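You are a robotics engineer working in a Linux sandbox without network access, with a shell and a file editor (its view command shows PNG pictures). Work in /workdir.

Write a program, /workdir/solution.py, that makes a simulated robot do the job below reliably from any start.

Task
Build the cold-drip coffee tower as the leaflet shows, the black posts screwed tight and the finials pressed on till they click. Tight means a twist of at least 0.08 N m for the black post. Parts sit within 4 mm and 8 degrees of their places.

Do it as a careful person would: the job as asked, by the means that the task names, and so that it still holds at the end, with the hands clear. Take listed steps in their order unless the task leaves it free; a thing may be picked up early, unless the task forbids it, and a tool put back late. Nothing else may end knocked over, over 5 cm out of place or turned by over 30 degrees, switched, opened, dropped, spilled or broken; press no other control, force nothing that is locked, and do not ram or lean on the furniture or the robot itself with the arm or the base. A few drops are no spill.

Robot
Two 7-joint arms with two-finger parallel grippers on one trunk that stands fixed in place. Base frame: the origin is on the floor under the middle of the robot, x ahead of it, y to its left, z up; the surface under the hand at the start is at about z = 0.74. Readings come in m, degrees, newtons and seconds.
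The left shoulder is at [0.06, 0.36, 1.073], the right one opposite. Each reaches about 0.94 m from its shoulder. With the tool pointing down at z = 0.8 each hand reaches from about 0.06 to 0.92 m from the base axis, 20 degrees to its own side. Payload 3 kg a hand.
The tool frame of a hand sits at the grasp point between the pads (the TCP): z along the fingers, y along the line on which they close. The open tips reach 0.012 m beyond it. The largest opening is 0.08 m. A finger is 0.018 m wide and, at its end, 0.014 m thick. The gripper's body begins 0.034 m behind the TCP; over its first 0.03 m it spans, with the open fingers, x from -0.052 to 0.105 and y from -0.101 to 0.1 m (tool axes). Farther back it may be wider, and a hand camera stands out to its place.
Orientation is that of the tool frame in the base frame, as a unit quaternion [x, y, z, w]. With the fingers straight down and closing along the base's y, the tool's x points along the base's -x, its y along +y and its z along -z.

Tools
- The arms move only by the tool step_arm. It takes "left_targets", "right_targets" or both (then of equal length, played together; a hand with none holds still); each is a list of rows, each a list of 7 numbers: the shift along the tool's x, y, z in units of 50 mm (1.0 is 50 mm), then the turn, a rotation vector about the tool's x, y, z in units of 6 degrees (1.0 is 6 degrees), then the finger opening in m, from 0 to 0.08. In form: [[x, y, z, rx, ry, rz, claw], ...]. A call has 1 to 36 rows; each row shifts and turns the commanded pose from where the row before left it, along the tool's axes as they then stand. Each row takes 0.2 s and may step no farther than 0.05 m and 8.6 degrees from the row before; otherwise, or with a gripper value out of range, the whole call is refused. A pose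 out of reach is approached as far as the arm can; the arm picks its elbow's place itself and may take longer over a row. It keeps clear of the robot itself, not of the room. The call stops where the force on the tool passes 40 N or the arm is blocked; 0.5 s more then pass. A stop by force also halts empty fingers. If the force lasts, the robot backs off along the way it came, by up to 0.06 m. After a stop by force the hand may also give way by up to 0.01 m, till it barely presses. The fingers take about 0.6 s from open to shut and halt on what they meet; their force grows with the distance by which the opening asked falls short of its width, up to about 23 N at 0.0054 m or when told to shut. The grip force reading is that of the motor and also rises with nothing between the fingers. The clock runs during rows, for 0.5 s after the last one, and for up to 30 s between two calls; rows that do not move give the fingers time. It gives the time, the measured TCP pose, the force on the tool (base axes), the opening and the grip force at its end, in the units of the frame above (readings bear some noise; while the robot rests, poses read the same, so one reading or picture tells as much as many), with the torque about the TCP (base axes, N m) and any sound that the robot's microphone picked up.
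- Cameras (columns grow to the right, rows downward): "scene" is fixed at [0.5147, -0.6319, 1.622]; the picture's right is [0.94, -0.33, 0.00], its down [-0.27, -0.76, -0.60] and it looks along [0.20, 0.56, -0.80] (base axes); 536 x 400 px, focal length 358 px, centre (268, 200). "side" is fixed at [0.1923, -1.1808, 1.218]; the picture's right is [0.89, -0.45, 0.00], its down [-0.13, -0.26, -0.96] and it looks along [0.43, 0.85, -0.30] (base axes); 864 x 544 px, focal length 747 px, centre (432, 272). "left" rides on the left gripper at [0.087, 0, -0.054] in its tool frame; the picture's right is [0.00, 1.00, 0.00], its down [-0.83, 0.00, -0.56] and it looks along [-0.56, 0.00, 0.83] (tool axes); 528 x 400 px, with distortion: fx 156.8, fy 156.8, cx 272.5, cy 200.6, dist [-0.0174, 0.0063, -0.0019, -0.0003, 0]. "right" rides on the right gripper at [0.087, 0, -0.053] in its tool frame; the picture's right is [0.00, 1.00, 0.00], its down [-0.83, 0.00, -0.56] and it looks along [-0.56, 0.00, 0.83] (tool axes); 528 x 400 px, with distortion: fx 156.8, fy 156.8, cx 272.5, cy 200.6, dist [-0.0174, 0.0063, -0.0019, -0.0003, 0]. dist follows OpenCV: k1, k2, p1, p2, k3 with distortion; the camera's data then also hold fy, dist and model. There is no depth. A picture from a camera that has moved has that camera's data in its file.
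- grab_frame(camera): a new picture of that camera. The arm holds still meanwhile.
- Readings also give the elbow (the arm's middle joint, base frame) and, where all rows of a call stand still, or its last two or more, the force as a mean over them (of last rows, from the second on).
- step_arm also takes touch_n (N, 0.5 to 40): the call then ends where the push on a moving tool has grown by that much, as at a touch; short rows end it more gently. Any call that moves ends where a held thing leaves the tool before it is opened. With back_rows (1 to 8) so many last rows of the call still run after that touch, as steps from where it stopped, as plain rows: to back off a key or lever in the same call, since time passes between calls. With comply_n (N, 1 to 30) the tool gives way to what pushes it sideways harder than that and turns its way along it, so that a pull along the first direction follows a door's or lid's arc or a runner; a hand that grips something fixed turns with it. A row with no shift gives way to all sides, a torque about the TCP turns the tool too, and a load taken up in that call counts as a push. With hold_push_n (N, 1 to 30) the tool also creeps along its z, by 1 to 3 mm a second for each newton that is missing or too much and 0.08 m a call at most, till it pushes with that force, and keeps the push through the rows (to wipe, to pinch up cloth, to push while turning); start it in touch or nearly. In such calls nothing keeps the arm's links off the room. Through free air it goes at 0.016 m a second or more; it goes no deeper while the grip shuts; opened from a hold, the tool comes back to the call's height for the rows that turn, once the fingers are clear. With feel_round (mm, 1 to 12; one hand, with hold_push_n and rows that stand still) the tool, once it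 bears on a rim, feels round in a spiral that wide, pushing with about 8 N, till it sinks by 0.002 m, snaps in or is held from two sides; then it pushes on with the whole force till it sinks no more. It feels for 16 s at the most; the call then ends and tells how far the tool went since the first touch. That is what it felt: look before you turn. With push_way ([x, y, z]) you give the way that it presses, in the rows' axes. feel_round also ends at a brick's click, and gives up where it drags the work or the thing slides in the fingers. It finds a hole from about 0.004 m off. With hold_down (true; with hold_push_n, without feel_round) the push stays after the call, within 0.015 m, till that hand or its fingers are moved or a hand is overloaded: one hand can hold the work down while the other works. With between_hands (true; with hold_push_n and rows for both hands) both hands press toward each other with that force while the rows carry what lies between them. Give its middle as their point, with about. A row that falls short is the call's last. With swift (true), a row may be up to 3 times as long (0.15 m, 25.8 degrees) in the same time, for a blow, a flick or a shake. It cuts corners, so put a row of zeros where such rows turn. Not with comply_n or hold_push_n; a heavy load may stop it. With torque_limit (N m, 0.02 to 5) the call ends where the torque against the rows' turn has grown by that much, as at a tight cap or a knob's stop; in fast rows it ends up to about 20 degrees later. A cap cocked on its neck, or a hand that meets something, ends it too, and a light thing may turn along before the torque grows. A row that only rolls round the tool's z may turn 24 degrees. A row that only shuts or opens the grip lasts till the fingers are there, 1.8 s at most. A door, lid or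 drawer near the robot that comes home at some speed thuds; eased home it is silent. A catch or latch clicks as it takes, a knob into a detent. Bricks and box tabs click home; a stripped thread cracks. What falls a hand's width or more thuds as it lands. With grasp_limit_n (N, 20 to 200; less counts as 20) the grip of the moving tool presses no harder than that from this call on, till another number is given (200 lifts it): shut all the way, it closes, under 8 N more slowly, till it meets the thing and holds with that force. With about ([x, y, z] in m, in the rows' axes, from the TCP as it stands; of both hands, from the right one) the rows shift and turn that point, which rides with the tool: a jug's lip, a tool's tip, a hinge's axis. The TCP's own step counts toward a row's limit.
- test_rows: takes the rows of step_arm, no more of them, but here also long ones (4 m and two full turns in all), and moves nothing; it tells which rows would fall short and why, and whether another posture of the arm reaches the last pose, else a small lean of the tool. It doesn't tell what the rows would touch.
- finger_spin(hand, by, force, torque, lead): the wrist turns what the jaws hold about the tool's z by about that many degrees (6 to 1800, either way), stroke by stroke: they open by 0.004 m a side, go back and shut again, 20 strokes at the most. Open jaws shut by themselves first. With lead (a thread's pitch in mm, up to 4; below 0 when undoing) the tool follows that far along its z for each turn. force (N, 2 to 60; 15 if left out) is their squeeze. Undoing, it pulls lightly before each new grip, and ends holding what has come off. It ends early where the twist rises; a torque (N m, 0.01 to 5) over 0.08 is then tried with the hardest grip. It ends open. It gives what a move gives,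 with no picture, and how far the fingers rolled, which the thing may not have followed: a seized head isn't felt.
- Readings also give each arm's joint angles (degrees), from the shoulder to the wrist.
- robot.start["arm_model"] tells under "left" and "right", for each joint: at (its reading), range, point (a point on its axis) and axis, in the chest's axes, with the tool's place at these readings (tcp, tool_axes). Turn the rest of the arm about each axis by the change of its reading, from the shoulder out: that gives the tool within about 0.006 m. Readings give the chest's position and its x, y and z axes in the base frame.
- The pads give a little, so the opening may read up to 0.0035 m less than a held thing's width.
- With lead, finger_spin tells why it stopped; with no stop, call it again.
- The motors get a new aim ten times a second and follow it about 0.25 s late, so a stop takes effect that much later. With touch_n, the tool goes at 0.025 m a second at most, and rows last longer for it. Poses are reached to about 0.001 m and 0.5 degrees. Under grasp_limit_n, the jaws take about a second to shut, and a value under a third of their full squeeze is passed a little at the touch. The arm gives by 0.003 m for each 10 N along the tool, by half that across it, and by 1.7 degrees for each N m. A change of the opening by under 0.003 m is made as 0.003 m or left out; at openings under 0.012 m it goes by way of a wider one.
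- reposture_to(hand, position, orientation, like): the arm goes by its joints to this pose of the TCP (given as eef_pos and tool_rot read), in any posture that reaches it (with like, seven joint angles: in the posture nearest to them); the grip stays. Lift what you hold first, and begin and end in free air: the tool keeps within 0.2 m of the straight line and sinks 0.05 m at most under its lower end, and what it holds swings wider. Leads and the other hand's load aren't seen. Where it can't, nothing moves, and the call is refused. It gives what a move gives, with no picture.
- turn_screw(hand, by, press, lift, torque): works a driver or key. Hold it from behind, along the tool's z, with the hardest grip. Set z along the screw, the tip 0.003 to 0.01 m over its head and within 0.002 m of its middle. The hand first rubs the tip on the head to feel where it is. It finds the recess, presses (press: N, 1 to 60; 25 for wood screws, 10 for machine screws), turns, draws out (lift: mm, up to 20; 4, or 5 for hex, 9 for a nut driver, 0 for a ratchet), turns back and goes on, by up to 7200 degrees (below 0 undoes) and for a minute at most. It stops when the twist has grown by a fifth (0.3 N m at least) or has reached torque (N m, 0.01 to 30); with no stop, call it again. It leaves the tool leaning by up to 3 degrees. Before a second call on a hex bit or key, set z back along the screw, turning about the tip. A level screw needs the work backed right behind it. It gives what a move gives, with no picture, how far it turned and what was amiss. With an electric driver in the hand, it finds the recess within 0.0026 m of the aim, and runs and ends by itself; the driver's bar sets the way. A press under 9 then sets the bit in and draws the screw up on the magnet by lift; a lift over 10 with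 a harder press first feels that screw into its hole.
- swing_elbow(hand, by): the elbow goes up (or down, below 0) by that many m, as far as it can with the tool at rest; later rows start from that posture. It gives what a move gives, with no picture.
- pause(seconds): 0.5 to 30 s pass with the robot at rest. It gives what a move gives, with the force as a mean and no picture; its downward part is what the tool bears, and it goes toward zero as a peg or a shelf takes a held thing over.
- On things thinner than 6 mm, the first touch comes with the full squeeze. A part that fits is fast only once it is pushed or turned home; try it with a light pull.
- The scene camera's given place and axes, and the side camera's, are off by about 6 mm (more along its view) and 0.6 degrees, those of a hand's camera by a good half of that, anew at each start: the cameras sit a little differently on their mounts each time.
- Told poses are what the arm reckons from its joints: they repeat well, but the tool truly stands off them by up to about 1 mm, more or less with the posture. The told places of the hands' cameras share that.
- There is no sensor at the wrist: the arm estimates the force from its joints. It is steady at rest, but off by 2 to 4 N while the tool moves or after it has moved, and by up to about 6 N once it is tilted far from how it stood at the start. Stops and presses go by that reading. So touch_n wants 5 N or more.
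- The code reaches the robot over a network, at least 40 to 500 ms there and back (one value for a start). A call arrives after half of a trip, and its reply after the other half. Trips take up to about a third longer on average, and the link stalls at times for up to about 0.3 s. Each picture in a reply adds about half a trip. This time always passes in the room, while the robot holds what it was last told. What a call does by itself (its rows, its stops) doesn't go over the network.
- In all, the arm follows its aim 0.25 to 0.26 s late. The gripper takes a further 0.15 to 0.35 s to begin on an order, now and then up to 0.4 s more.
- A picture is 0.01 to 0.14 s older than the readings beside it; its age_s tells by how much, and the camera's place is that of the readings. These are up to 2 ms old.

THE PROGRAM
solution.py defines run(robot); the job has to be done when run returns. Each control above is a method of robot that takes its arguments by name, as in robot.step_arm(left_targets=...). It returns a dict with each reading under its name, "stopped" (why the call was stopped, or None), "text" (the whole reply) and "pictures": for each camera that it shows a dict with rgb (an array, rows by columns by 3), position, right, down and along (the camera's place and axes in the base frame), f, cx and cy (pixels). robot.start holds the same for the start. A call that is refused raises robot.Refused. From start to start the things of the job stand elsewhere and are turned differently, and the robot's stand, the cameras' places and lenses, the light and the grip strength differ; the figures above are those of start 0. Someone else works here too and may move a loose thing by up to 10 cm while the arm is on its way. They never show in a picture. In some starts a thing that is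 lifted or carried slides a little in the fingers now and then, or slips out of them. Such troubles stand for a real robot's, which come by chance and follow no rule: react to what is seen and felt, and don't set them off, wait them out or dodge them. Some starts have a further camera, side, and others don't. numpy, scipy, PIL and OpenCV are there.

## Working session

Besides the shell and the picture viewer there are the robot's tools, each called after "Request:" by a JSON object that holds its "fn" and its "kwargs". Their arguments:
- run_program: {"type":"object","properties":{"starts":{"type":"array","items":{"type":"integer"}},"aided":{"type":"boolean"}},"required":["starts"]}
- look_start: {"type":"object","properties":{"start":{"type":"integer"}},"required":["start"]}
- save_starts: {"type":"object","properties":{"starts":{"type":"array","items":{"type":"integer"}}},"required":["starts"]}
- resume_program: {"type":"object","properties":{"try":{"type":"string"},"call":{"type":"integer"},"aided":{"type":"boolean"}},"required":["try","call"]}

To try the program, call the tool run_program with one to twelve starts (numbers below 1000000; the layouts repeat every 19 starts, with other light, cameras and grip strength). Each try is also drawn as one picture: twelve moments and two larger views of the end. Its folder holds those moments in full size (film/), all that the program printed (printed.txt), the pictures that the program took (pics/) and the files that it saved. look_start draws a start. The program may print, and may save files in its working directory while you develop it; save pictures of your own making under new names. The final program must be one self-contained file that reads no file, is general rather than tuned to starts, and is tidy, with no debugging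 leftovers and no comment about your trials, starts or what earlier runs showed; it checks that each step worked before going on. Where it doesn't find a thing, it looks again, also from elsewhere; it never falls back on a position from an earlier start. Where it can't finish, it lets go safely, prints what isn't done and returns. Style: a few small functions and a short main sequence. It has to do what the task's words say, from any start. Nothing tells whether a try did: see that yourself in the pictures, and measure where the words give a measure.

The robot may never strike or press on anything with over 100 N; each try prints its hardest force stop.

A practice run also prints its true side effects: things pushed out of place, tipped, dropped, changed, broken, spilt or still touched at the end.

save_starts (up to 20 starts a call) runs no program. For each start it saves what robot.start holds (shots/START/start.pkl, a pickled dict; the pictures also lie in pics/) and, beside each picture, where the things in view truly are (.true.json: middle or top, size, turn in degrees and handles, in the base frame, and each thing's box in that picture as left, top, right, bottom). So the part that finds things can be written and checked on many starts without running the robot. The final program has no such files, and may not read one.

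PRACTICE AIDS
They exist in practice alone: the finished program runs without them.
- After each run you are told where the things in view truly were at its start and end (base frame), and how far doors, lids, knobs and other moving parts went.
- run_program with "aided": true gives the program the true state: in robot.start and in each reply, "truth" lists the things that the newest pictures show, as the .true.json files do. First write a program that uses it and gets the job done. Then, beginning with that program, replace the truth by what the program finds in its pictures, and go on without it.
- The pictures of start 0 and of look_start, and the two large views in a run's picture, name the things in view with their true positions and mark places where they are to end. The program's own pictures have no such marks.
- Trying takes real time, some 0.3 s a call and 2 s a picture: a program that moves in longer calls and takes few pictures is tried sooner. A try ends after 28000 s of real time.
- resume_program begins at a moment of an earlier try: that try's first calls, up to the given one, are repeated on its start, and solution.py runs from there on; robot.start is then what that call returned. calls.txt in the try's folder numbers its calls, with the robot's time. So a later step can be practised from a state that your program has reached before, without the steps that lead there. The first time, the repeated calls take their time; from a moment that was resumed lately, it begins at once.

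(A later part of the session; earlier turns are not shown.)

```bash
cd /workdir && cat src/a_head.py src/b_shapes.py src/e_hand.py
```

```text
"""Builds the cold-drip coffee tower with two arms and their hand cameras.

Parts are found by their outlines and colours, and measured by fitting their known shapes to the
edges in close pictures. Each part is looked at before it is gripped, in the hand, and in its place.
Lengths are in metres and angles in degrees, except for the shapes, which are drawn in millimetres.
"""
import contextlib
import copy
import itertools
import math
from collections import namedtuple
from dataclasses import dataclass
from functools import cached_property

import cv2
import numpy as np
from scipy import ndimage, signal
from scipy.spatial.transform import Rotation

MM = 0.001
UP = np.array([0.0, 0.0, 1.0])
TABLE = 0.74


# ---------------------------------------------------------------- geometry

def turn(vector):
    """The rotation matrix of a rotation vector given in degrees."""
    return Rotation.from_rotvec(np.radians(vector)).as_matrix()


def turn_of(matrix):
    return np.degrees(Rotation.from_matrix(matrix).as_rotvec())


def unit(vector):
    return vector / np.linalg.norm(vector)


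def heading(angle):
    return np.array([math.cos(math.radians(angle)), math.sin(math.radians(angle)), 0.0])


def bearing(vector):
    return math.degrees(math.atan2(vector[1], vector[0]))


def wrap(angle, period=360.0):
    return (angle + period / 2) % period - period / 2


def gap(a, b):
    """The horizontal distance of two points."""
    return math.hypot(a[0] - b[0], a[1] - b[1])


def at_height(point, z):
    return np.array([point[0], point[1], z])


class Pose:
    """A place p and a rotation R; a @ b is b, given in a's axes, as seen from outside."""

    def __init__(self, p, R=None):
        self.p = np.array(p, float)
        self.R = np.eye(3) if R is None else np.array(R, float)

    def __matmul__(self, other):
        return Pose(self.p + self.R @ other.p, self.R @ other.R)

    def inverse(self):
        return Pose(-self.R.T @ self.p, self.R.T)

    def apply(self, points):
        return np.asarray(points) @ self.R.T + self.p

    def shifted(self, by):
        return Pose(self.p + by, self.R)

    def nudged(self, change):
        """Shifted by change[:3] and turned by change[3:], both in its own axes."""
        return self @ Pose(change[:3], turn(change[3:]))

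    @property
    def yaw(self):
        return wrap(bearing(self.R[:, 1]) - 90)

    @property
    def lean(self):
        return math.degrees(math.acos(np.clip(self.R[2, 2], -1, 1)))


def upright(p, yaw=0.0):
    return Pose(p, turn(UP * yaw))


def leaning(p, yaw, lean):
    """A pose whose z axis leans along yaw."""
    return Pose(p, turn(UP * yaw) @ turn([0, lean, 0]))


def grid(reach, step):
    """Level shifts within a square, the shortest first."""
    span = np.arange(-round(reach / step), round(reach / step) + 1) * step
    shifts = np.array([(x, y, 0.0) for x in span for y in span])
    return shifts[np.argsort(np.linalg.norm(shifts, axis=1), kind='stable')]


# ---------------------------------------------------------------- shapes
# A shape yields the points of its outline and their tangents as seen from an eye, in its own axes:
# the origin is in the middle of its underside, and z points up.

POST_CIRCLE = 0.064
CORNERS = (0, 120, 240)
Outline = namedtuple('Outline', 'points tangents dark_line')


def joined(outlines):
    return Outline(*(np.concatenate(column) for column in zip(*outlines)))


def circle(radius, z, dark_line=False):
    angle = np.linspace(0, 2 * np.pi, int(np.clip(radius * 2600, 20, 120)), endpoint=False)
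    c, s = np.cos(angle), np.sin(angle)
    return Outline(np.c_[radius * c, radius * s, 0 * c + z], np.c_[-s, c, 0 * c],
                   np.full(len(c), dark_line))


def chosen(outline, keep):
    return Outline(*(column[keep] for column in outline))


class Turned:
    """A solid of revolution: its profile (radius, height) from the bottom up, and its visible rings."""

    def __init__(self, profile, rings=(), glass=False):
        self.profile = np.array(profile, float) * MM
        self.rings = np.array(rings, float).reshape(-1, 2) * MM
        self.glass = glass
        self.radius, self.height = self.profile.max(0)

    def outline(self, eye):
        rings = [circle(r, z, self.glass) for r, z in self.rings]
        if self.glass:
            return joined(rings)
        whole = joined(rings + self.silhouette(eye))
        return chosen(whole, ~self.hides(whole.points, eye))

    def silhouette(self, eye):
        corners = np.vstack([[0, self.profile[0, 1]], self.profile, [0, self.height]])
        sides = np.diff(corners, axis=0)
        normals = sides[:, ::-1] * [1, -1] / np.linalg.norm(sides, axis=1, keepdims=True)
        pieces = []
        for (r, z), below, above in zip(self.profile, normals, normals[1:]):
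            if below[0] * above[1] > below[1] * above[0]:
                rim = circle(r, z)
                sight = np.c_[rim.points[:, :2] @ eye[:2] / r - r, eye[2] - rim.points[:, 2]]
                pieces.append(chosen(rim, (sight @ below) * (sight @ above) < 0))
        for start, side, (out, up) in zip(corners, sides, normals):
            count = int(np.linalg.norm(side) / 0.002)
            cosine = (start[0] - up * (eye[2] - start[1]) / out) / math.hypot(*eye[:2]) if out > 0.1 else 9
            if count and abs(cosine) < 1:
                run = start + np.outer((np.arange(count) + 0.5) / count, side)
                for sign in (-1, 1):
                    way = heading(bearing(eye) + sign * math.degrees(math.acos(cosine)))
                    pieces.append(Outline(np.outer(run[:, 0], way) + np.outer(run[:, 1], UP),
                                          np.tile(side[0] * way + side[1] * UP, (count, 1)),
                                          np.zeros(count, bool)))
        return pieces

    def hides(self, points, eye):
        """Which of the points the solid covers."""
        hidden = np.zeros(len(points), bool)
        ray = eye - points
        nearest = -np.sum(points[:, :2] * ray[:, :2], 1) / (np.sum(ray[:, :2] ** 2, 1) + 1e-12)
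        rise = np.where(np.abs(ray[:, 2]) < 1e-9, 1e-9, ray[:, 2])
        for (r0, z0), (r1, z1) in zip(self.profile, self.profile[1:]):
            if z1 - z0 > MM:
                ends = (np.array([[z0 + 0.0003], [z1 - 0.0003]]) - points[:, 2]) / rise
                first, last = np.maximum(ends.min(0), 0), np.minimum(ends.max(0), 1)
                spot = points + np.clip(nearest, first, last)[:, None] * ray
                hidden |= (first < last) & (np.hypot(spot[:, 0], spot[:, 1]) < min(r0, r1) - 0.0003)
        return hidden

    def hulls(self):
        """Point sets whose convex hulls cover the solid."""
        rims = [circle(r, z).points for r, z in self.profile]
        return [np.vstack(pair) for pair in zip(rims, rims[1:])]


class Shelf:
    """A ring with three arms, each with a hole at its end."""
    glass = False
    radius, height, hub, bore, arm, eyelet = 0.0768, 0.010, 0.040, 0.0248, 0.0126, 0.005

    def __init__(self):
        ring = circle(self.hub, 0)
        angles = np.degrees(np.arctan2(ring.points[:, 1], ring.points[:, 0]))
        edges = [chosen(ring, np.abs(wrap(angles, 120)) > 33)]
        end = circle(self.arm, 0)
        arm = [chosen(end, end.points[:, 0] > 0)]
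        for sign in (-1, 1):
            run = np.arange(-0.016, 0, 0.002)
            arm.append(Outline(np.c_[run, 0 * run + sign * self.arm, 0 * run],
                               np.tile([-sign, 0.0, 0.0], (len(run), 1)), np.zeros(len(run), bool)))
        holes = [circle(self.bore, self.height)]
        for corner in CORNERS:
            place = upright(POST_CIRCLE * heading(corner), corner)
            edges.append(moved(joined(arm), place))
            holes.append(moved(circle(self.eyelet, self.height), place))
        self.edge, self.holes = joined(edges), joined(holes)

    def outline(self, eye):
        outward = np.cross(self.edge.tangents, UP)
        far = np.sum(outward * (eye - self.edge.points), 1) < 0
        points = self.edge.points + np.outer(far, UP) * self.height
        return joined([self.edge._replace(points=points), self.holes])

    def hides(self, points, eye):
        share = (self.height / 2 - points[:, 2]) / (eye[2] - points[:, 2])
        spot = points + share[:, None] * (eye - points)
        radius = np.hypot(spot[:, 0], spot[:, 1])
        aside = radius * np.abs(np.sin(np.radians(wrap(np.degrees(np.arctan2(spot[:, 1], spot[:, 0])), 120))))
        solid = (radius < self.hub + 0.004) | (aside < self.arm + 0.003) & (radius < self.radius + 0.003)
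        return (share > 0) & solid

    def hulls(self):
        feet = [circle(self.hub, 0).points]
        for corner in CORNERS:
            end = circle(self.arm, 0).points
            feet.append(np.vstack([end, end + POST_CIRCLE * heading(corner)]))
        return [np.vstack([foot, foot + UP * self.height]) for foot in feet]


class Group:
    """Shapes at fixed poses to each other, and others that only cover them."""
    glass = False

    def __init__(self, members, covers=()):
        self.members, self.covers = members, list(covers)
        self.height = max(pose.p[2] + shape.height for shape, pose in members)

    def outline(self, eye):
        outlines = [moved(shape.outline(pose.inverse().apply(eye)), pose) for shape, pose in self.members]
        whole = joined(outlines)
        owner = np.repeat(np.arange(len(outlines)), [len(outline.points) for outline in outlines])
        seen = np.ones(len(owner), bool)
        for number, (shape, pose) in enumerate(self.members + self.covers):
            if not shape.glass:
                back = pose.inverse()
                seen &= (owner == number) | ~shape.hides(back.apply(whole.points), back.apply(eye))
        return chosen(whole, seen)


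def moved(outline, pose):
    return Outline(pose.apply(outline.points), outline.tangents @ pose.R.T, outline.dark_line)


def on_corners(shape, z):
    return [(shape, Pose(POST_CIRCLE * heading(corner) + UP * z)) for corner in CORNERS]


DISC = Turned([(83.7, 0), (83.7, 17), (80.7, 20)])
STUD = Turned([(2.7, 0), (2.7, 11), (1.8, 12)])
STUDS = Group(on_corners(STUD, DISC.height))
SHAPES = {
    'base': Group([(DISC, Pose([0, 0, 0]))] + STUDS.members),
    'shelf': Shelf(),
    'black post': Turned([(7.9, 0), (7.9, 104), (4.1, 104), (4.1, 126.7), (2.8, 128)]),
    'brass post': Turned([(7.9, 0), (7.9, 86), (4, 86), (4, 104.8), (2.8, 106)]),
    'finial': Turned([(9.7, 0), (9.7, 15.5), (6.5, 20), (1, 21)]),
    'filter': Turned([(20, 0), (20, 6), (2.4, 6), (2.4, 37.5), (6, 37.5), (6, 47.5), (4.5, 49)]),
    'sprinkler': Turned([(24, 0), (24, 5), (28.6, 5), (28.6, 15)], rings=[(23.8, 15)]),
    'lid': Turned([(21, 0), (21, 5), (28, 5), (28, 15), (27, 16)], rings=[(4.5, 15)]),
    'needle': Turned([(1, 0), (3.8, 12), (3.8, 107), (9, 107), (9, 121), (7, 123)]),
    'carafe': Turned([(38, 0), (38, 54), (24, 70), (24, 88)], rings=[(22.8, 88.7), (37.2, 53.7)], glass=True),
    'cup': Turned([(24.2, 0), (24.2, 14), (29, 14), (29, 60)], rings=[(27.8, 60.6)], glass=True),
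    'flask': Turned([(24.2, 0), (24.2, 14), (36, 14), (36, 71), (26, 80), (26, 96)],
                    rings=[(24.8, 96.7), (35, 71.2)], glass=True),
}
FALLEN = dict(SHAPES, **{kind: Turned(shape.profile / MM, shape.profile[[0, -1]] / MM)
                         for kind, shape in SHAPES.items() if shape.glass})
LYING = {'black post': 90, 'brass post': 90, 'finial': 90, 'carafe': 90, 'cup': 90, 'flask': 90,
         'filter': 108, 'needle': 86}
THREEFOLD = ('base', 'shelf')


def standing(pose):
    return pose.lean < 35


def shape_of(kind, pose):
    """Standing glass shows by its rims, and fallen glass by its walls."""
    return (SHAPES if standing(pose) else FALLEN)[kind]


def middle(kind, pose):
    return pose.apply(UP * SHAPES[kind].height / 2)


def top_end(kind, pose):
    return pose.apply(UP * SHAPES[kind].height)


def hulls_of(kind, pose):
    return [pose.apply(hull) for hull in (DISC if kind == 'base' else SHAPES[kind]).hulls()]


def underside(kind, pose):
    return np.vstack(hulls_of(kind, pose))[:, 2].min()


def resting(kind, place, yaw, lean):
    """The pose in which a part touches the level of this place, with its middle over it."""
    pose = leaning([0, 0, 0], yaw, lean)
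    return pose.shifted(place - at_height(middle(kind, pose), underside(kind, pose)))


# ---------------------------------------------------------------- the arms

OPEN = 0.08
FLANGE, WRIST_OFFSET, UPPER_ARM, FOREARM = 0.207, 0.088, 0.3266, 0.3928
REST_JOINTS = [0, 11, 0, 70, 0, 100, 0]


class Trouble(Exception):
    """A step went wrong and may be tried again."""


class Stuck(Exception):
    """The job cannot go on."""


@dataclass
class Load:
    """What a hand holds: its pose in the tool's axes, now and at first, where the tool took it, and how it lay."""
    kind: str
    pose: Pose
    gripped: Pose
    taken: Pose
    stood: bool


def tool_pose(point, yaw, pitch=0.0):
    """Fingers down, the camera behind them as seen along yaw, and the tips pitched along yaw."""
    return Pose(point, turn(UP * yaw) @ turn([0, -pitch, 0]) @ np.diag([-1.0, 1.0, -1.0]))


def eased(length):
    """The shares of a move at the ends of its rows, for a length in full steps."""
    steps = np.ones(max(1, math.ceil(length)))
    if length > 1.5:
        steps = np.r_[0.5, steps[1:], 0.5]
    return np.cumsum(steps) / steps.sum()


class Hand:
    def __init__(self, robot, side):
        self.robot, self.side, self.sign = robot, side, 1 if side == 'left' else -1
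        self.shoulder = np.add(robot.start['chest position'], [0.06, 0.36 * self.sign, 0])
        self.rest = tool_pose([0.68, 0.36, 1.2] if side == 'left' else [0.68, -0.42, 1.2], 0)
        self.mount, self.offset = Pose([0, 0, 0]), np.zeros(3)
        self.claw = OPEN
        self.load = None
        self.heard = ''
        self.failed = []
        self.read(robot.start)

    def read(self, reply):
        self.reply = reply
        self.pose = Pose(reply[f'{self.side}_eef_pos'], Rotation.from_quat(reply[f'{self.side}_tool_rot']).as_matrix())
        self.opening = reply[f'{self.side}_opening']
        self.force = np.array(reply[f'{self.side}_force'])
        self.joints = reply[f'{self.side}_joint angles']
        self.heard += str(reply.get('heard', ''))
        return reply['stopped']

    def azimuth(self, point):
        return bearing(point - self.shoulder)

    def twist(self, pose):
        """The angle of the last joint, which ranges from -209 to 119."""
        return wrap((pose.yaw - self.azimuth(pose.p)) * self.sign + 45) - 45

    def facing(self, point, twist):
        """The pose, fingers down, with this twist of the last joint."""
        return tool_pose(point, self.azimuth(point) + twist * self.sign)

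    def wrist(self, pose):
        axis = pose.R[:, 2]
        flange = pose.p - FLANGE * axis
        return flange - WRIST_OFFSET * unit(flange - self.shoulder - (flange - self.shoulder) @ axis * axis)

    def spare_reach(self, pose):
        return UPPER_ARM + FOREARM - np.linalg.norm(self.wrist(pose) - self.shoulder)

    def bend(self, pose):
        """The angle between the forearm and the fingers."""
        line = self.wrist(pose) - self.shoulder
        span = np.linalg.norm(line)
        corner = math.acos(min(1, (FOREARM ** 2 + span ** 2 - UPPER_ARM ** 2) / (2 * FOREARM * span)))
        return math.degrees(math.acos(line @ pose.R[:, 2] / span) - corner) - 12

    def reaches(self, pose):
        return (self.spare_reach(pose) > 0.002 and -197 < self.twist(pose) < 107
                and self.bend(pose) > 0 and pose.lean > 127)

    def drawn_in(self, pose):
        """The pose, drawn toward the shoulder till it is within reach."""
        while self.spare_reach(pose) < 0.004:
            pose = pose.shifted(-0.003 * heading(self.azimuth(pose.p)))
        return pose

    def swing(self, start, end):
        """The spin about the vertical, the way that the wrist can go, and the tilt that lead from start to end."""
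        spin = (self.twist(end) - self.twist(start)) * self.sign + wrap(self.azimuth(end.p) - self.azimuth(start.p))
        return spin, turn_of(start.R.T @ turn(-UP * spin) @ end.R)

    def between(self, start, end, step):
        """The poses of the rows from start to end."""
        spin, tilt = self.swing(start, end)
        length = max(np.linalg.norm(end.p - start.p) / step, math.hypot(spin, np.linalg.norm(tilt)) / 7.8)
        return [Pose(start.p + share * (end.p - start.p), turn(UP * spin * share) @ start.R @ turn(tilt * share))
                for share in eased(length)]

    def move(self, *stations, step=0.045, **options):
        """Goes through the poses and tells why it was stopped, if it was."""
        path = [self.pose]
        for station in stations:
            path += self.between(path[-1], station, step)
        steps = [before.inverse() @ after for before, after in zip(path, path[1:])]
        steps = [s for s in steps[:-1] if np.linalg.norm(s.p) + np.linalg.norm(turn_of(s.R)) > 1e-6] + steps[-1:]
        rows = [[*map(float, s.p / 0.05), *map(float, turn_of(s.R) / 6), float(self.claw)] for s in steps]
        for first in range(0, len(rows), 36):
            if self.read(self.robot.step_arm(**{f'{self.side}_targets': rows[first:first + 36]}, **options)):
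                break
        return self.reply['stopped']

    def go(self, *stations, step=0.045):
        """Moves through free air and makes sure of arriving."""
        for _ in range(3):
            if self.move(*stations, step=step):
                break
            miss = self.pose.inverse() @ stations[-1]
            if np.linalg.norm(miss.p) < 0.002 and miss.lean < 1 and abs(miss.yaw) < 1:
                return
            stations = stations[-1:]
        self.check_load()
        self.failed.append(stations[-1])
        raise Trouble(f'the {self.side} arm does not get to {stations[-1].p.round(3)}')

    def check_load(self):
        if self.load and self.opening < GRIPS[self.load.kind].width - 0.003:
            raise Trouble(f'the {self.load.kind} has slipped in the fingers')

    def straighten(self):
        """Brings the elbow back up, in the rest pose."""
        orientation = Rotation.from_matrix(self.rest.R).as_quat()
        self.read(self.robot.reposture_to(hand=self.side, position=self.rest.p.tolist(),
                                          orientation=orientation.tolist(), like=REST_JOINTS))

    def rise(self, by):
        self.move(self.drawn_in(self.pose.shifted(UP * by)))

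    def grip(self, opening):
        self.claw = float(np.clip(opening, 0, OPEN))
        self.read(self.robot.step_arm(**{f'{self.side}_targets': [[0.0] * 6 + [self.claw]]}))

    def camera(self, picture):
        return told_camera(picture).shifted(-self.offset) @ self.mount

    def look(self):
        picture = self.robot.grab_frame(camera=self.side)['pictures'][self.side]
        return View(picture, self.camera(picture), self.pose, self.opening)
```

```bash
cd /workdir && kill 9632; cat src/c_vision.py src/d_search.py
```

```text
# ---------------------------------------------------------------- pictures and fitting

Fit = namedtuple('Fit', 'pose support camera')
FAINTLY, CLEARLY = 0.35, 0.42


def sample(image, uv):
    flat = uv.reshape(-1, uv.shape[-2], 2).astype(np.float32)
    values = cv2.remap(image, flat, None, cv2.INTER_LINEAR, borderMode=cv2.BORDER_REPLICATE)
    return values.reshape(uv.shape[:-1] + image.shape[2:])


def told_camera(picture):
    return Pose(picture['position'], np.array([picture['right'], picture['down'], picture['along']]).T)


def finger_hulls(opening):
    """Point sets, in the tool's axes, that enclose the fingers."""
    hulls = []
    for side in (-1, 1):
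        for levels in (((0.0125, 0.0095, 0, 0.014), (-0.010, 0.0100, 0, 0.016)),
                       ((-0.010, 0.0100, 0, 0.016), (-0.045, 0.0125, 0, 0.028))):
            hulls.append(np.array([(x, side * (opening / 2 + y), z) for z, half, *span in levels
                                   for x in (-half, half) for y in span]))
    return hulls


class View:
    """A hand camera's picture, balanced so that the table is grey, with the gripper masked out."""

    def __init__(self, picture, camera, tool, opening):
        self.picture, self.camera, self.tool = picture, camera, tool
        rgb = picture['rgb'].astype(np.float32)
        self.free = np.zeros(rgb.shape[:2], np.uint8)
        self.free[2:int(0.8 * len(rgb)), 2:-2] = 1
        self.cover([tool.apply(hull) for hull in finger_hulls(opening)])
        pixels = rgb[::3, ::3][self.free[::3, ::3] > 0]
        light = pixels.mean(1)
        plain = pixels[(light > np.percentile(light, 50)) & (np.ptp(pixels, axis=1) < 0.25 * light)]
        self.white = np.median(plain if len(plain) > 200 else pixels, 0).clip(20)

    @property
    def rgb(self):
        return self.picture['rgb'].astype(np.float32) / self.white

    @cached_property
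    def tones(self):
        """Brightness and two colour differences, in proportion to the light."""
        red, green, blue = cv2.split(self.rgb ** 2)
        return cv2.merge([(red + green + blue) / 3, 1.3 * (red - blue), 1.3 * (green - blue)])

    @cached_property
    def grain(self):
        """The direction of the edges at each pixel, as a vector at twice the angle."""
        smooth = cv2.GaussianBlur(self.tones, (0, 0), 0.7)
        slope = cv2.Sobel(smooth, -1, 1, 0, scale=1 / 8) + 1j * cv2.Sobel(smooth, -1, 0, 1, scale=1 / 8)
        level = np.sqrt(cv2.GaussianBlur(self.tones[..., 0], (0, 0), 2.5) + 0.003)
        doubled = np.sum(slope ** 2, 2) / (np.sum(np.abs(slope) ** 2, 2) + (0.05 * level * (level + 0.12)) ** 2)
        return cv2.GaussianBlur(cv2.merge([doubled.real, doubled.imag]), (0, 0), 0.6) * self.free[..., None]

    def cover(self, hulls):
        """Masks what lies behind the convex hulls of these point sets."""
        for hull in hulls:
            corners = cv2.convexHull(np.round(self.project(hull).clip(-5000, 5000)).astype(np.int32))
            cv2.fillConvexPoly(self.free, corners, 0)
            cv2.polylines(self.free, [corners], True, 0, 3)

    def project(self, points, camera=None):
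        camera, lens = camera or self.camera, self.picture
        local = (points - camera.p) @ camera.R
        depth = np.maximum(local[..., 2], 1e-3)
        x, y = (local[..., 0] / depth).clip(-4, 4), (local[..., 1] / depth).clip(-4, 4)
        k1, k2, p1, p2, k3 = lens.get('dist', np.zeros(5))
        r = np.minimum(x * x + y * y, 5)
        gain = 1 + r * (k1 + r * (k2 + r * k3))
        u = x * gain + 2 * p1 * x * y + p2 * (r + 2 * x * x)
        v = y * gain + 2 * p2 * x * y + p1 * (r + 2 * y * y)
        return np.stack([u * lens['f'] + lens['cx'], v * lens.get('fy', lens['f']) + lens['cy']], -1)

    def sees(self, uv):
        u = np.clip(uv[..., 0] + 0.5, 0, self.free.shape[1] - 1).astype(int)
        v = np.clip(uv[..., 1] + 0.5, 0, self.free.shape[0] - 1).astype(int)
        return self.free[v, u] > 0

    def edges(self, uv, normals, dark_line, reach):
        """For each point, the offset along its normal of the best edge within reach, and its strength."""
        steps = np.arange(-reach - 2.5, reach + 2.6, 0.5)
        across = uv[:, None] + steps[:, None] * normals[:, None]
        along = (normals[:, ::-1] * [1, -1])[:, None]
        tones = sum(sample(self.tones, across + shift * along) for shift in (-1, 0, 1)) / 3
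        slope = np.linalg.norm(ndimage.gaussian_filter1d(tones, 1.4, axis=1, order=1), axis=2) * 2
        trough = ndimage.gaussian_filter1d(tones[..., 0], 2.2, axis=1, order=2) * 8
        level = np.sqrt(ndimage.gaussian_filter1d(tones[..., 0], 5, axis=1) + 0.003)
        level *= 2 * (level + 0.12)
        strength = np.where(dark_line[:, None], trough, slope)
        left, middle, right = strength[:, :-2], strength[:, 1:-1], strength[:, 2:]
        peaks = (middle >= left) & (middle > right) & (np.abs(steps[1:-1]) <= reach)
        contrast = np.where(peaks & self.sees(across[:, 1:-1]), middle / level[:, 1:-1], 0).clip(0)
        best = np.argmax(np.sqrt(contrast) * np.exp(-0.7 * (steps[1:-1] / reach) ** 2), 1)
        pick = np.arange(len(uv)), best
        bend = np.minimum(left[pick] - 2 * middle[pick] + right[pick], -1e-9)
        return steps[1:-1][best] + np.clip(0.25 * (left[pick] - right[pick]) / bend, -0.5, 0.5), contrast[pick]


Trace = namedtuple('Trace', 'points uv normals dark_line say')


def trace(shape, pose, view, camera):
    """The outline's points that the camera sees. say weighs them so that all directions count alike."""
    outline = shape.outline(pose.inverse().apply(camera.p))
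    uv = view.project(pose.apply(outline.points), camera)
    seen = view.sees(uv)
    outline, uv = chosen(outline, seen), uv[seen]
    normals = (view.project(pose.apply(outline.points + 1e-4 * outline.tangents), camera) - uv)[:, ::-1] * [1, -1]
    normals /= np.linalg.norm(normals, axis=1, keepdims=True) + 1e-12
    say = np.sum(normals @ np.linalg.inv(normals.T @ normals + np.eye(2)) * normals, 1)
    return Trace(outline.points, uv, normals, outline.dark_line, say * len(uv) / (say.sum() + 1e-9))


def fit(shape, pose, views, play, reaches=(3, 2, 2), pivot=None, camera_play=np.zeros(6)):
    """Moves a shape onto its edges in the views.

    play tells how far the pose may be off, along and about the level axes of a pivot (0 locks an axis),
    and camera_play the same for the camera's mount. support is the share of the outline that was found.
    """
    pivot = pivot or upright(pose.apply(UP * shape.height / 2), pose.yaw)
    on_pivot, scale = pivot.inverse() @ pose, np.r_[play, camera_play]
    loose = np.flatnonzero(scale)
    state, support = np.zeros(len(loose)), 0.0

    def placed(values):
        change = np.zeros(12)
        change[loose] = values * scale[loose]
        return pivot.nudged(change[:6]) @ on_pivot, Pose([0, 0, 0]).nudged(change[6:])

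    def misses(values, traces):
        now, mount = placed(values)
        return np.concatenate([np.sum((view.project(now.apply(t.points), view.camera @ mount) - t.uv) * t.normals, 1)
                               for view, t in traces])

    for reach in reaches:
        now, mount = placed(state)
        traces = [(view, t) for view in views if len((t := trace(shape, now, view, view.camera @ mount)).uv) > 9]
        if not traces:
            return Fit(now, 0.0, mount)
        offset, contrast = np.hstack([view.edges(t.uv, t.normals, t.dark_line, reach) for view, t in traces])
        weight = np.clip((contrast - 0.02) / 0.06, 0, 1)
        slope = np.array([misses(state + 1e-3 * axis, traces) / 1e-3 for axis in np.eye(len(loose))])
        slope, step = slope.reshape(len(loose), len(offset)).T, np.zeros(len(loose))
        for tolerance in np.geomspace(reach, 0.2 * reach, 6):
            trust = weight / (1 + ((slope @ step - offset) / tolerance) ** 2) ** 2
            step = np.linalg.solve(slope.T * trust @ slope + np.eye(len(loose)), slope.T * trust @ offset - state)
        state = state + step
        support = np.average(weight * np.exp(-0.5 * ((slope @ step - offset) / 0.7) ** 2),
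                             weights=np.concatenate([t.say for _, t in traces]))
    now, mount = placed(state)
    return Fit(now, float(support), mount)


def scan(shape, pose, views, shifts):
    """For each shift of the pose, how well the outline runs along edges in the views."""
    total, count = np.zeros(len(shifts)), 1
    for view in views:
        whole = trace(shape, pose, view, view.camera)
        points, _, normals, _, say = (column[::1 + len(column) // 120] for column in whole)
        if len(points):
            grain = sample(view.grain, view.project(pose.apply(points) + shifts[:, None]))
            doubled = say * (normals @ [1, 1j]) ** 2
            total += grain[..., 0] @ doubled.real + grain[..., 1] @ doubled.imag
            count += say.sum()
    return total / count


def likelier(expected, other):
    """The fit at the expected place, unless the other one is clearly better."""
    return other if other.support > max(CLEARLY, expected.support + 0.15) else expected


def locate(shape, poses, shifts, views, play, pivot=None):
    """The best of a few fits that begin at the likeliest of these poses and shifts."""
    scores = np.array([scan(shape, pose, views, shifts) for pose in poses])
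    results = []
    for _ in range(3):
        which, where = np.unravel_index(np.argmax(scores), scores.shape)
        results.append(fit(shape, poses[which].shifted(shifts[where]), views, play, pivot=pivot))
        scores[which, np.linalg.norm(shifts - shifts[where], axis=1) < 0.003] = -1
    return max(results, key=lambda result: result.support)


# ---------------------------------------------------------------- searching

CELL = 0.002
RACK = 0.012
COUNTS = {'base': 1, 'shelf': 2, 'brass post': 3, 'black post': 3, 'needle': 1, 'lid': 1, 'finial': 3,
          'flask': 1, 'carafe': 1, 'cup': 1, 'sprinkler': 1, 'filter': 1}
CORES = {'base': 0.084, 'shelf': 0.04, 'black post': 0.012, 'brass post': 0.012, 'needle': 0.02, 'lid': 0.028,
         'finial': 0.01, 'flask': 0.034, 'carafe': 0.036, 'cup': 0.027, 'sprinkler': 0.027, 'filter': 0.019}
RACKED = ('black post', 'brass post', 'needle')

# What gives a part away: (feature, height over the table, inner radius, outer radius, weight).
SIGNS = {
    'base': [('wood', 16, 0, 78, 0.8), ('rim', 16, 81, 86, 0.4)],
    'shelf': [('wood', 10, 28, 37, 0.9), ('wood', 10, 0, 14, -0.8), ('rim', 10, 23, 27, 0.3)],
    'black post': [('black', z, 0, 4, 0.35) for z in (50, 88, 115)] + [('black', 88, 20, 24, -0.6)],
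    'brass post': [('brass', z, 0, 4, 0.35) for z in (30, 60, 88)],
    'needle': [('brass', 127, 0, 6, 0.9), ('brass', 88, 0, 6, -0.3), ('wood', 10, 10, 16, 0.4)],
    'lid': [('wood', 16, 8, 24, 0.8), ('wood', 16, 38, 42, -1.0), ('rim', 16, 26, 30, 0.4)],
    'finial': [('brass', 10, 0, 6, 1.1), ('brass', 10, 20, 26, -1.0), ('wood', 10, 18, 26, -0.6)],
    'flask': [('rim', 97, 23, 27, 0.8), ('rim', 72, 33, 37, 0.6)],
    'carafe': [('rim', 88, 21, 25, 0.8), ('rim', 54, 35, 39, 0.6)],
    'cup': [('rim', 60, 26, 30, 1.0), ('rim', 10, 20, 25, 0.4)],
    'sprinkler': [('rim', 16, 22, 30, 1.4), ('wood', 16, 0, 24, -1.0)],
    'filter': [('rim', 5, 18, 22, 0.9), ('rim', 46, 4, 8, 0.7), ('wood', 5, 0, 18, -1.0)],
}
FALLEN_SIGNS = {
    'black post': [('black', 10, 0, 5, 0.6), ('black', 10, 0, 50, 3.0)],
    'brass post': [('brass', 10, 0, 5, 0.6), ('brass', 10, 0, 40, 3.0)],
    'needle': [('brass', 9, 0, 6, 1.0)],
    'finial': [('brass', 10, 0, 6, 1.0)],
    'filter': [('edge', 15, 0, 25, 2.0)],
    'cup': [('edge', 29, 0, 38, 2.0)],
    'carafe': [('edge', 38, 0, 50, 2.0)],
    'flask': [('edge', 36, 0, 50, 2.0)],
}


def ramp(value, low, high):
    return np.clip((value - low) / (high - low), 0, 1)


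def likeness(rgb, feature):
    """How much the pixels look like wood, brass, black plastic, bare table, an edge or, with its direction, a rim."""
    red, green, blue = cv2.split(rgb)
    if feature in ('rim', 'edge'):
        light = np.log(cv2.GaussianBlur((red + green + blue) / 3, (0, 0), 0.7) + 0.1)
        slope = cv2.Sobel(light, -1, 0, 1, scale=1 / 8) + 1j * cv2.Sobel(light, -1, 1, 0, scale=1 / 8)
        return (slope if feature == 'rim' else np.abs(slope)) ** 2 / (np.abs(slope) ** 2 + 0.02 ** 2)
    if feature == 'black':
        return ramp(red, 0.3, 0.17)
    warmth, gold = (red - green) / (red + 0.05), (green - blue) / (red + 0.05)
    if feature == 'table':
        return ramp(red, 0.5, 0.7) * ramp(np.abs(warmth), 0.12, 0.07)
    brass = ramp(gold, 0.2, 0.34) * ramp(warmth, -0.02, 0.04)
    return brass if feature == 'brass' else ramp(warmth, 0.07, 0.14) * (1 - brass)


class Map:
    """What the views show on level planes over a rectangle of the table."""

    def __init__(self, views, low, high):
        self.views, self.layers = views, {}
        self.grid = np.stack(np.meshgrid(np.arange(low[0], high[0], CELL), np.arange(low[1], high[1], CELL),
                                         [0.0], indexing='ij'), -1)[:, :, 0].astype(np.float32)

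    def layer(self, feature, height):
        """The mean of a feature over the views, of which the nearest count most."""
        if (feature, height) not in self.layers:
            points, weights, total = self.grid[::4, ::4] + UP * (TABLE + height * MM), 1e-3, 0
            for view in self.views:
                nearness = (0.3 / np.linalg.norm(points - view.camera.p, axis=2)) ** 6
                fine = cv2.resize(np.dstack([view.project(points), nearness]).astype(np.float32), None, fx=4, fy=4)
                fine = np.roll(fine, (-1, -1), (0, 1))[:self.grid.shape[0], :self.grid.shape[1]]
                weight = view.sees(fine[..., :2]) * fine[..., 2]
                weights, total = weights + weight, total + weight * likeness(sample(view.rgb, fine[..., :2]), feature)
            self.layers[feature, height] = total / weights
        return self.layers[feature, height]

    def score(self, signs):
        total = 0
        for feature, height, inner, outer, weight in signs:
            span = np.arange(-math.ceil(outer * MM / CELL), math.ceil(outer * MM / CELL) + 1) * CELL / MM
            offsets = span[:, None] + 1j * span
            ring = (np.abs(offsets) >= inner) & (np.abs(offsets) <= outer)
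            kernel = ring * (np.exp(-2j * np.angle(offsets)) if feature == 'rim' else 1) / ring.sum()
            total = total + weight * signal.fftconvolve(self.layer(feature, height), kernel, 'same').real
        return total

    def peaks(self, signs, allowed, count, apart=0.01):
        """The places that show these signs best, with their scores."""
        score = np.where(allowed, self.score(signs), 0)
        tops = np.argwhere((score == ndimage.maximum_filter(score, 2 * round(apart / CELL) + 1)) & (score > 0.15))
        tops = sorted(map(tuple, tops), key=lambda top: -score[top])[:count]
        return [(self.grid[top].astype(float), float(score[top])) for top in tops]

    def table_edges(self):
        """The table's front edge and its right and left ends."""
        labels, _ = ndimage.label(ndimage.binary_opening(self.layer('table', 0) > 0.4, iterations=4))
        top = labels == np.argmax(np.bincount(labels[labels > 0]))
        rows, columns = np.flatnonzero(top.sum(1) * CELL > 0.3), np.flatnonzero(top.sum(0) * CELL > 0.12)
        return self.grid[rows[0], 0, 0], self.grid[0, columns[0], 1], self.grid[0, columns[-1], 1]


def nearest_views(views, point, count):
    seeing = [view for view in views if view.sees(view.project(point))]
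    return sorted(seeing, key=lambda view: np.linalg.norm(view.camera.p - point))[:count]


def measure(kind, place, views, reach=0.006):
    """Fits a part that stands near this place."""
    views = nearest_views(views, place, 4)
    yaws = {'base': range(0, 120, 5), 'shelf': range(0, 120, 6)}.get(kind, [0])
    play = [0.003, 0.003, 0, 0, 0, 3 * (kind in THREEFOLD)]
    if kind == 'base':
        place, reach = locate(DISC, [Pose(place)], grid(0.012, 0.002), views, play[:5] + [0]).pose.p, 0
        yaws = [max(yaws, key=lambda yaw: fit(STUDS, upright(place, yaw), views, np.zeros(6), [2]).support)]
    return locate(SHAPES[kind], [upright(place, yaw) for yaw in yaws], grid(reach, 0.002), views, play)


def unclaimed(chart, kind, others, edges):
    """Where on the map a part could be, given the other parts (kind, pose) and the table's edges."""
    x, y = chart.grid[..., 0], chart.grid[..., 1]
    allowed = (x > edges[0] - 0.03) & (x < edges[0] + 0.52) & (y > edges[1])
    for other, pose in others:
        allowed &= np.hypot(x - pose.p[0], y - pose.p[1]) > CORES[other] + CORES[kind]
    return allowed


def search(chart, kind, count, others, edges):
    """The poses of up to count standing parts of a kind, the best first."""
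    found = []
    peaks = chart.peaks(SIGNS[kind], unclaimed(chart, kind, others, edges), count + 3)
    for place, score in peaks:
        if score > peaks[min(count, len(peaks)) - 1][1] - 0.3:
            result = measure(kind, at_height(place, TABLE + RACK * (kind in RACKED)), chart.views, 0.01)
            found.append((score + result.support, result.pose))
    found.sort(key=lambda entry: -entry[0])
    return [pose for merit, pose in found[:count] if merit > 0.9]


def any_pose(kind, place, views, reach, slants=(0,)):
    """The best fit of a part near this place: standing, lying or upside down, on the table or on something low."""
    shape, place = SHAPES[kind], at_height(place, TABLE)
    yaws = range(0, 120, 6) if kind == 'shelf' else [0]
    stances = [[upright(place, yaw) for yaw in yaws]]
    if kind in LYING:
        stances.append([resting(kind, place, yaw, LYING[kind] + slant) for yaw in range(0, 360, 8) for slant in slants])
    if kind in ('cup', 'lid', 'sprinkler'):
        stances.append([resting(kind, place, 0, 180)])
    shifts = np.vstack([grid(reach, max(0.0015, reach / 10)) + UP * z for z in (0, RACK, DISC.height)])
    tilt = 0.5 if shape.height > 0.05 else 3
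    results = [locate(shape_of(kind, poses[0]), poses, shifts, views,
                      [0.002, 0.002, 0.002, *((tilt, tilt) if poses[0].lean % 180 < 1 else (0, 4)), 3])
               for poses in stances]
    return max(results, key=lambda result: result.support)


def settled(kind, pose):
    """The pose, made to rest squarely on the table, a holder or the base where it nearly does."""
    if pose.lean < 5:
        pose = upright(pose.p, pose.yaw)
    drop = min(TABLE + np.array([0, RACK, DISC.height]) - underside(kind, pose), key=abs)
    return pose.shifted(UP * drop * (abs(drop) < 0.003))


def search_fallen(chart, kind, others, edges, views):
    """Fits for a part that may have come to rest in any way, the best first."""
    allowed = unclaimed(chart, 'finial', [other for other in others if other[0] == kind != 'shelf'], edges)
    allowed &= np.abs(chart.grid[..., 0] - edges[0] - 0.24) < 0.23
    places = [place for signs, count in ((SIGNS[kind], 2), (FALLEN_SIGNS.get(kind, SIGNS[kind]), 6))
              for place, _ in chart.peaks(signs, allowed, count, 0.02)]
    reach = 0.06 if kind == 'needle' else np.clip(SHAPES[kind].height / 3, 0.012, 0.03)
    results = [any_pose(kind, place, nearest_views(views, place, 3), reach) for place in places]
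    results = [result for result in results if all(
        np.linalg.norm(middle(kind, result.pose) - middle(other, pose)) > 0.014 for other, pose in others)]
    return sorted(results, key=lambda result: -result.support)
```

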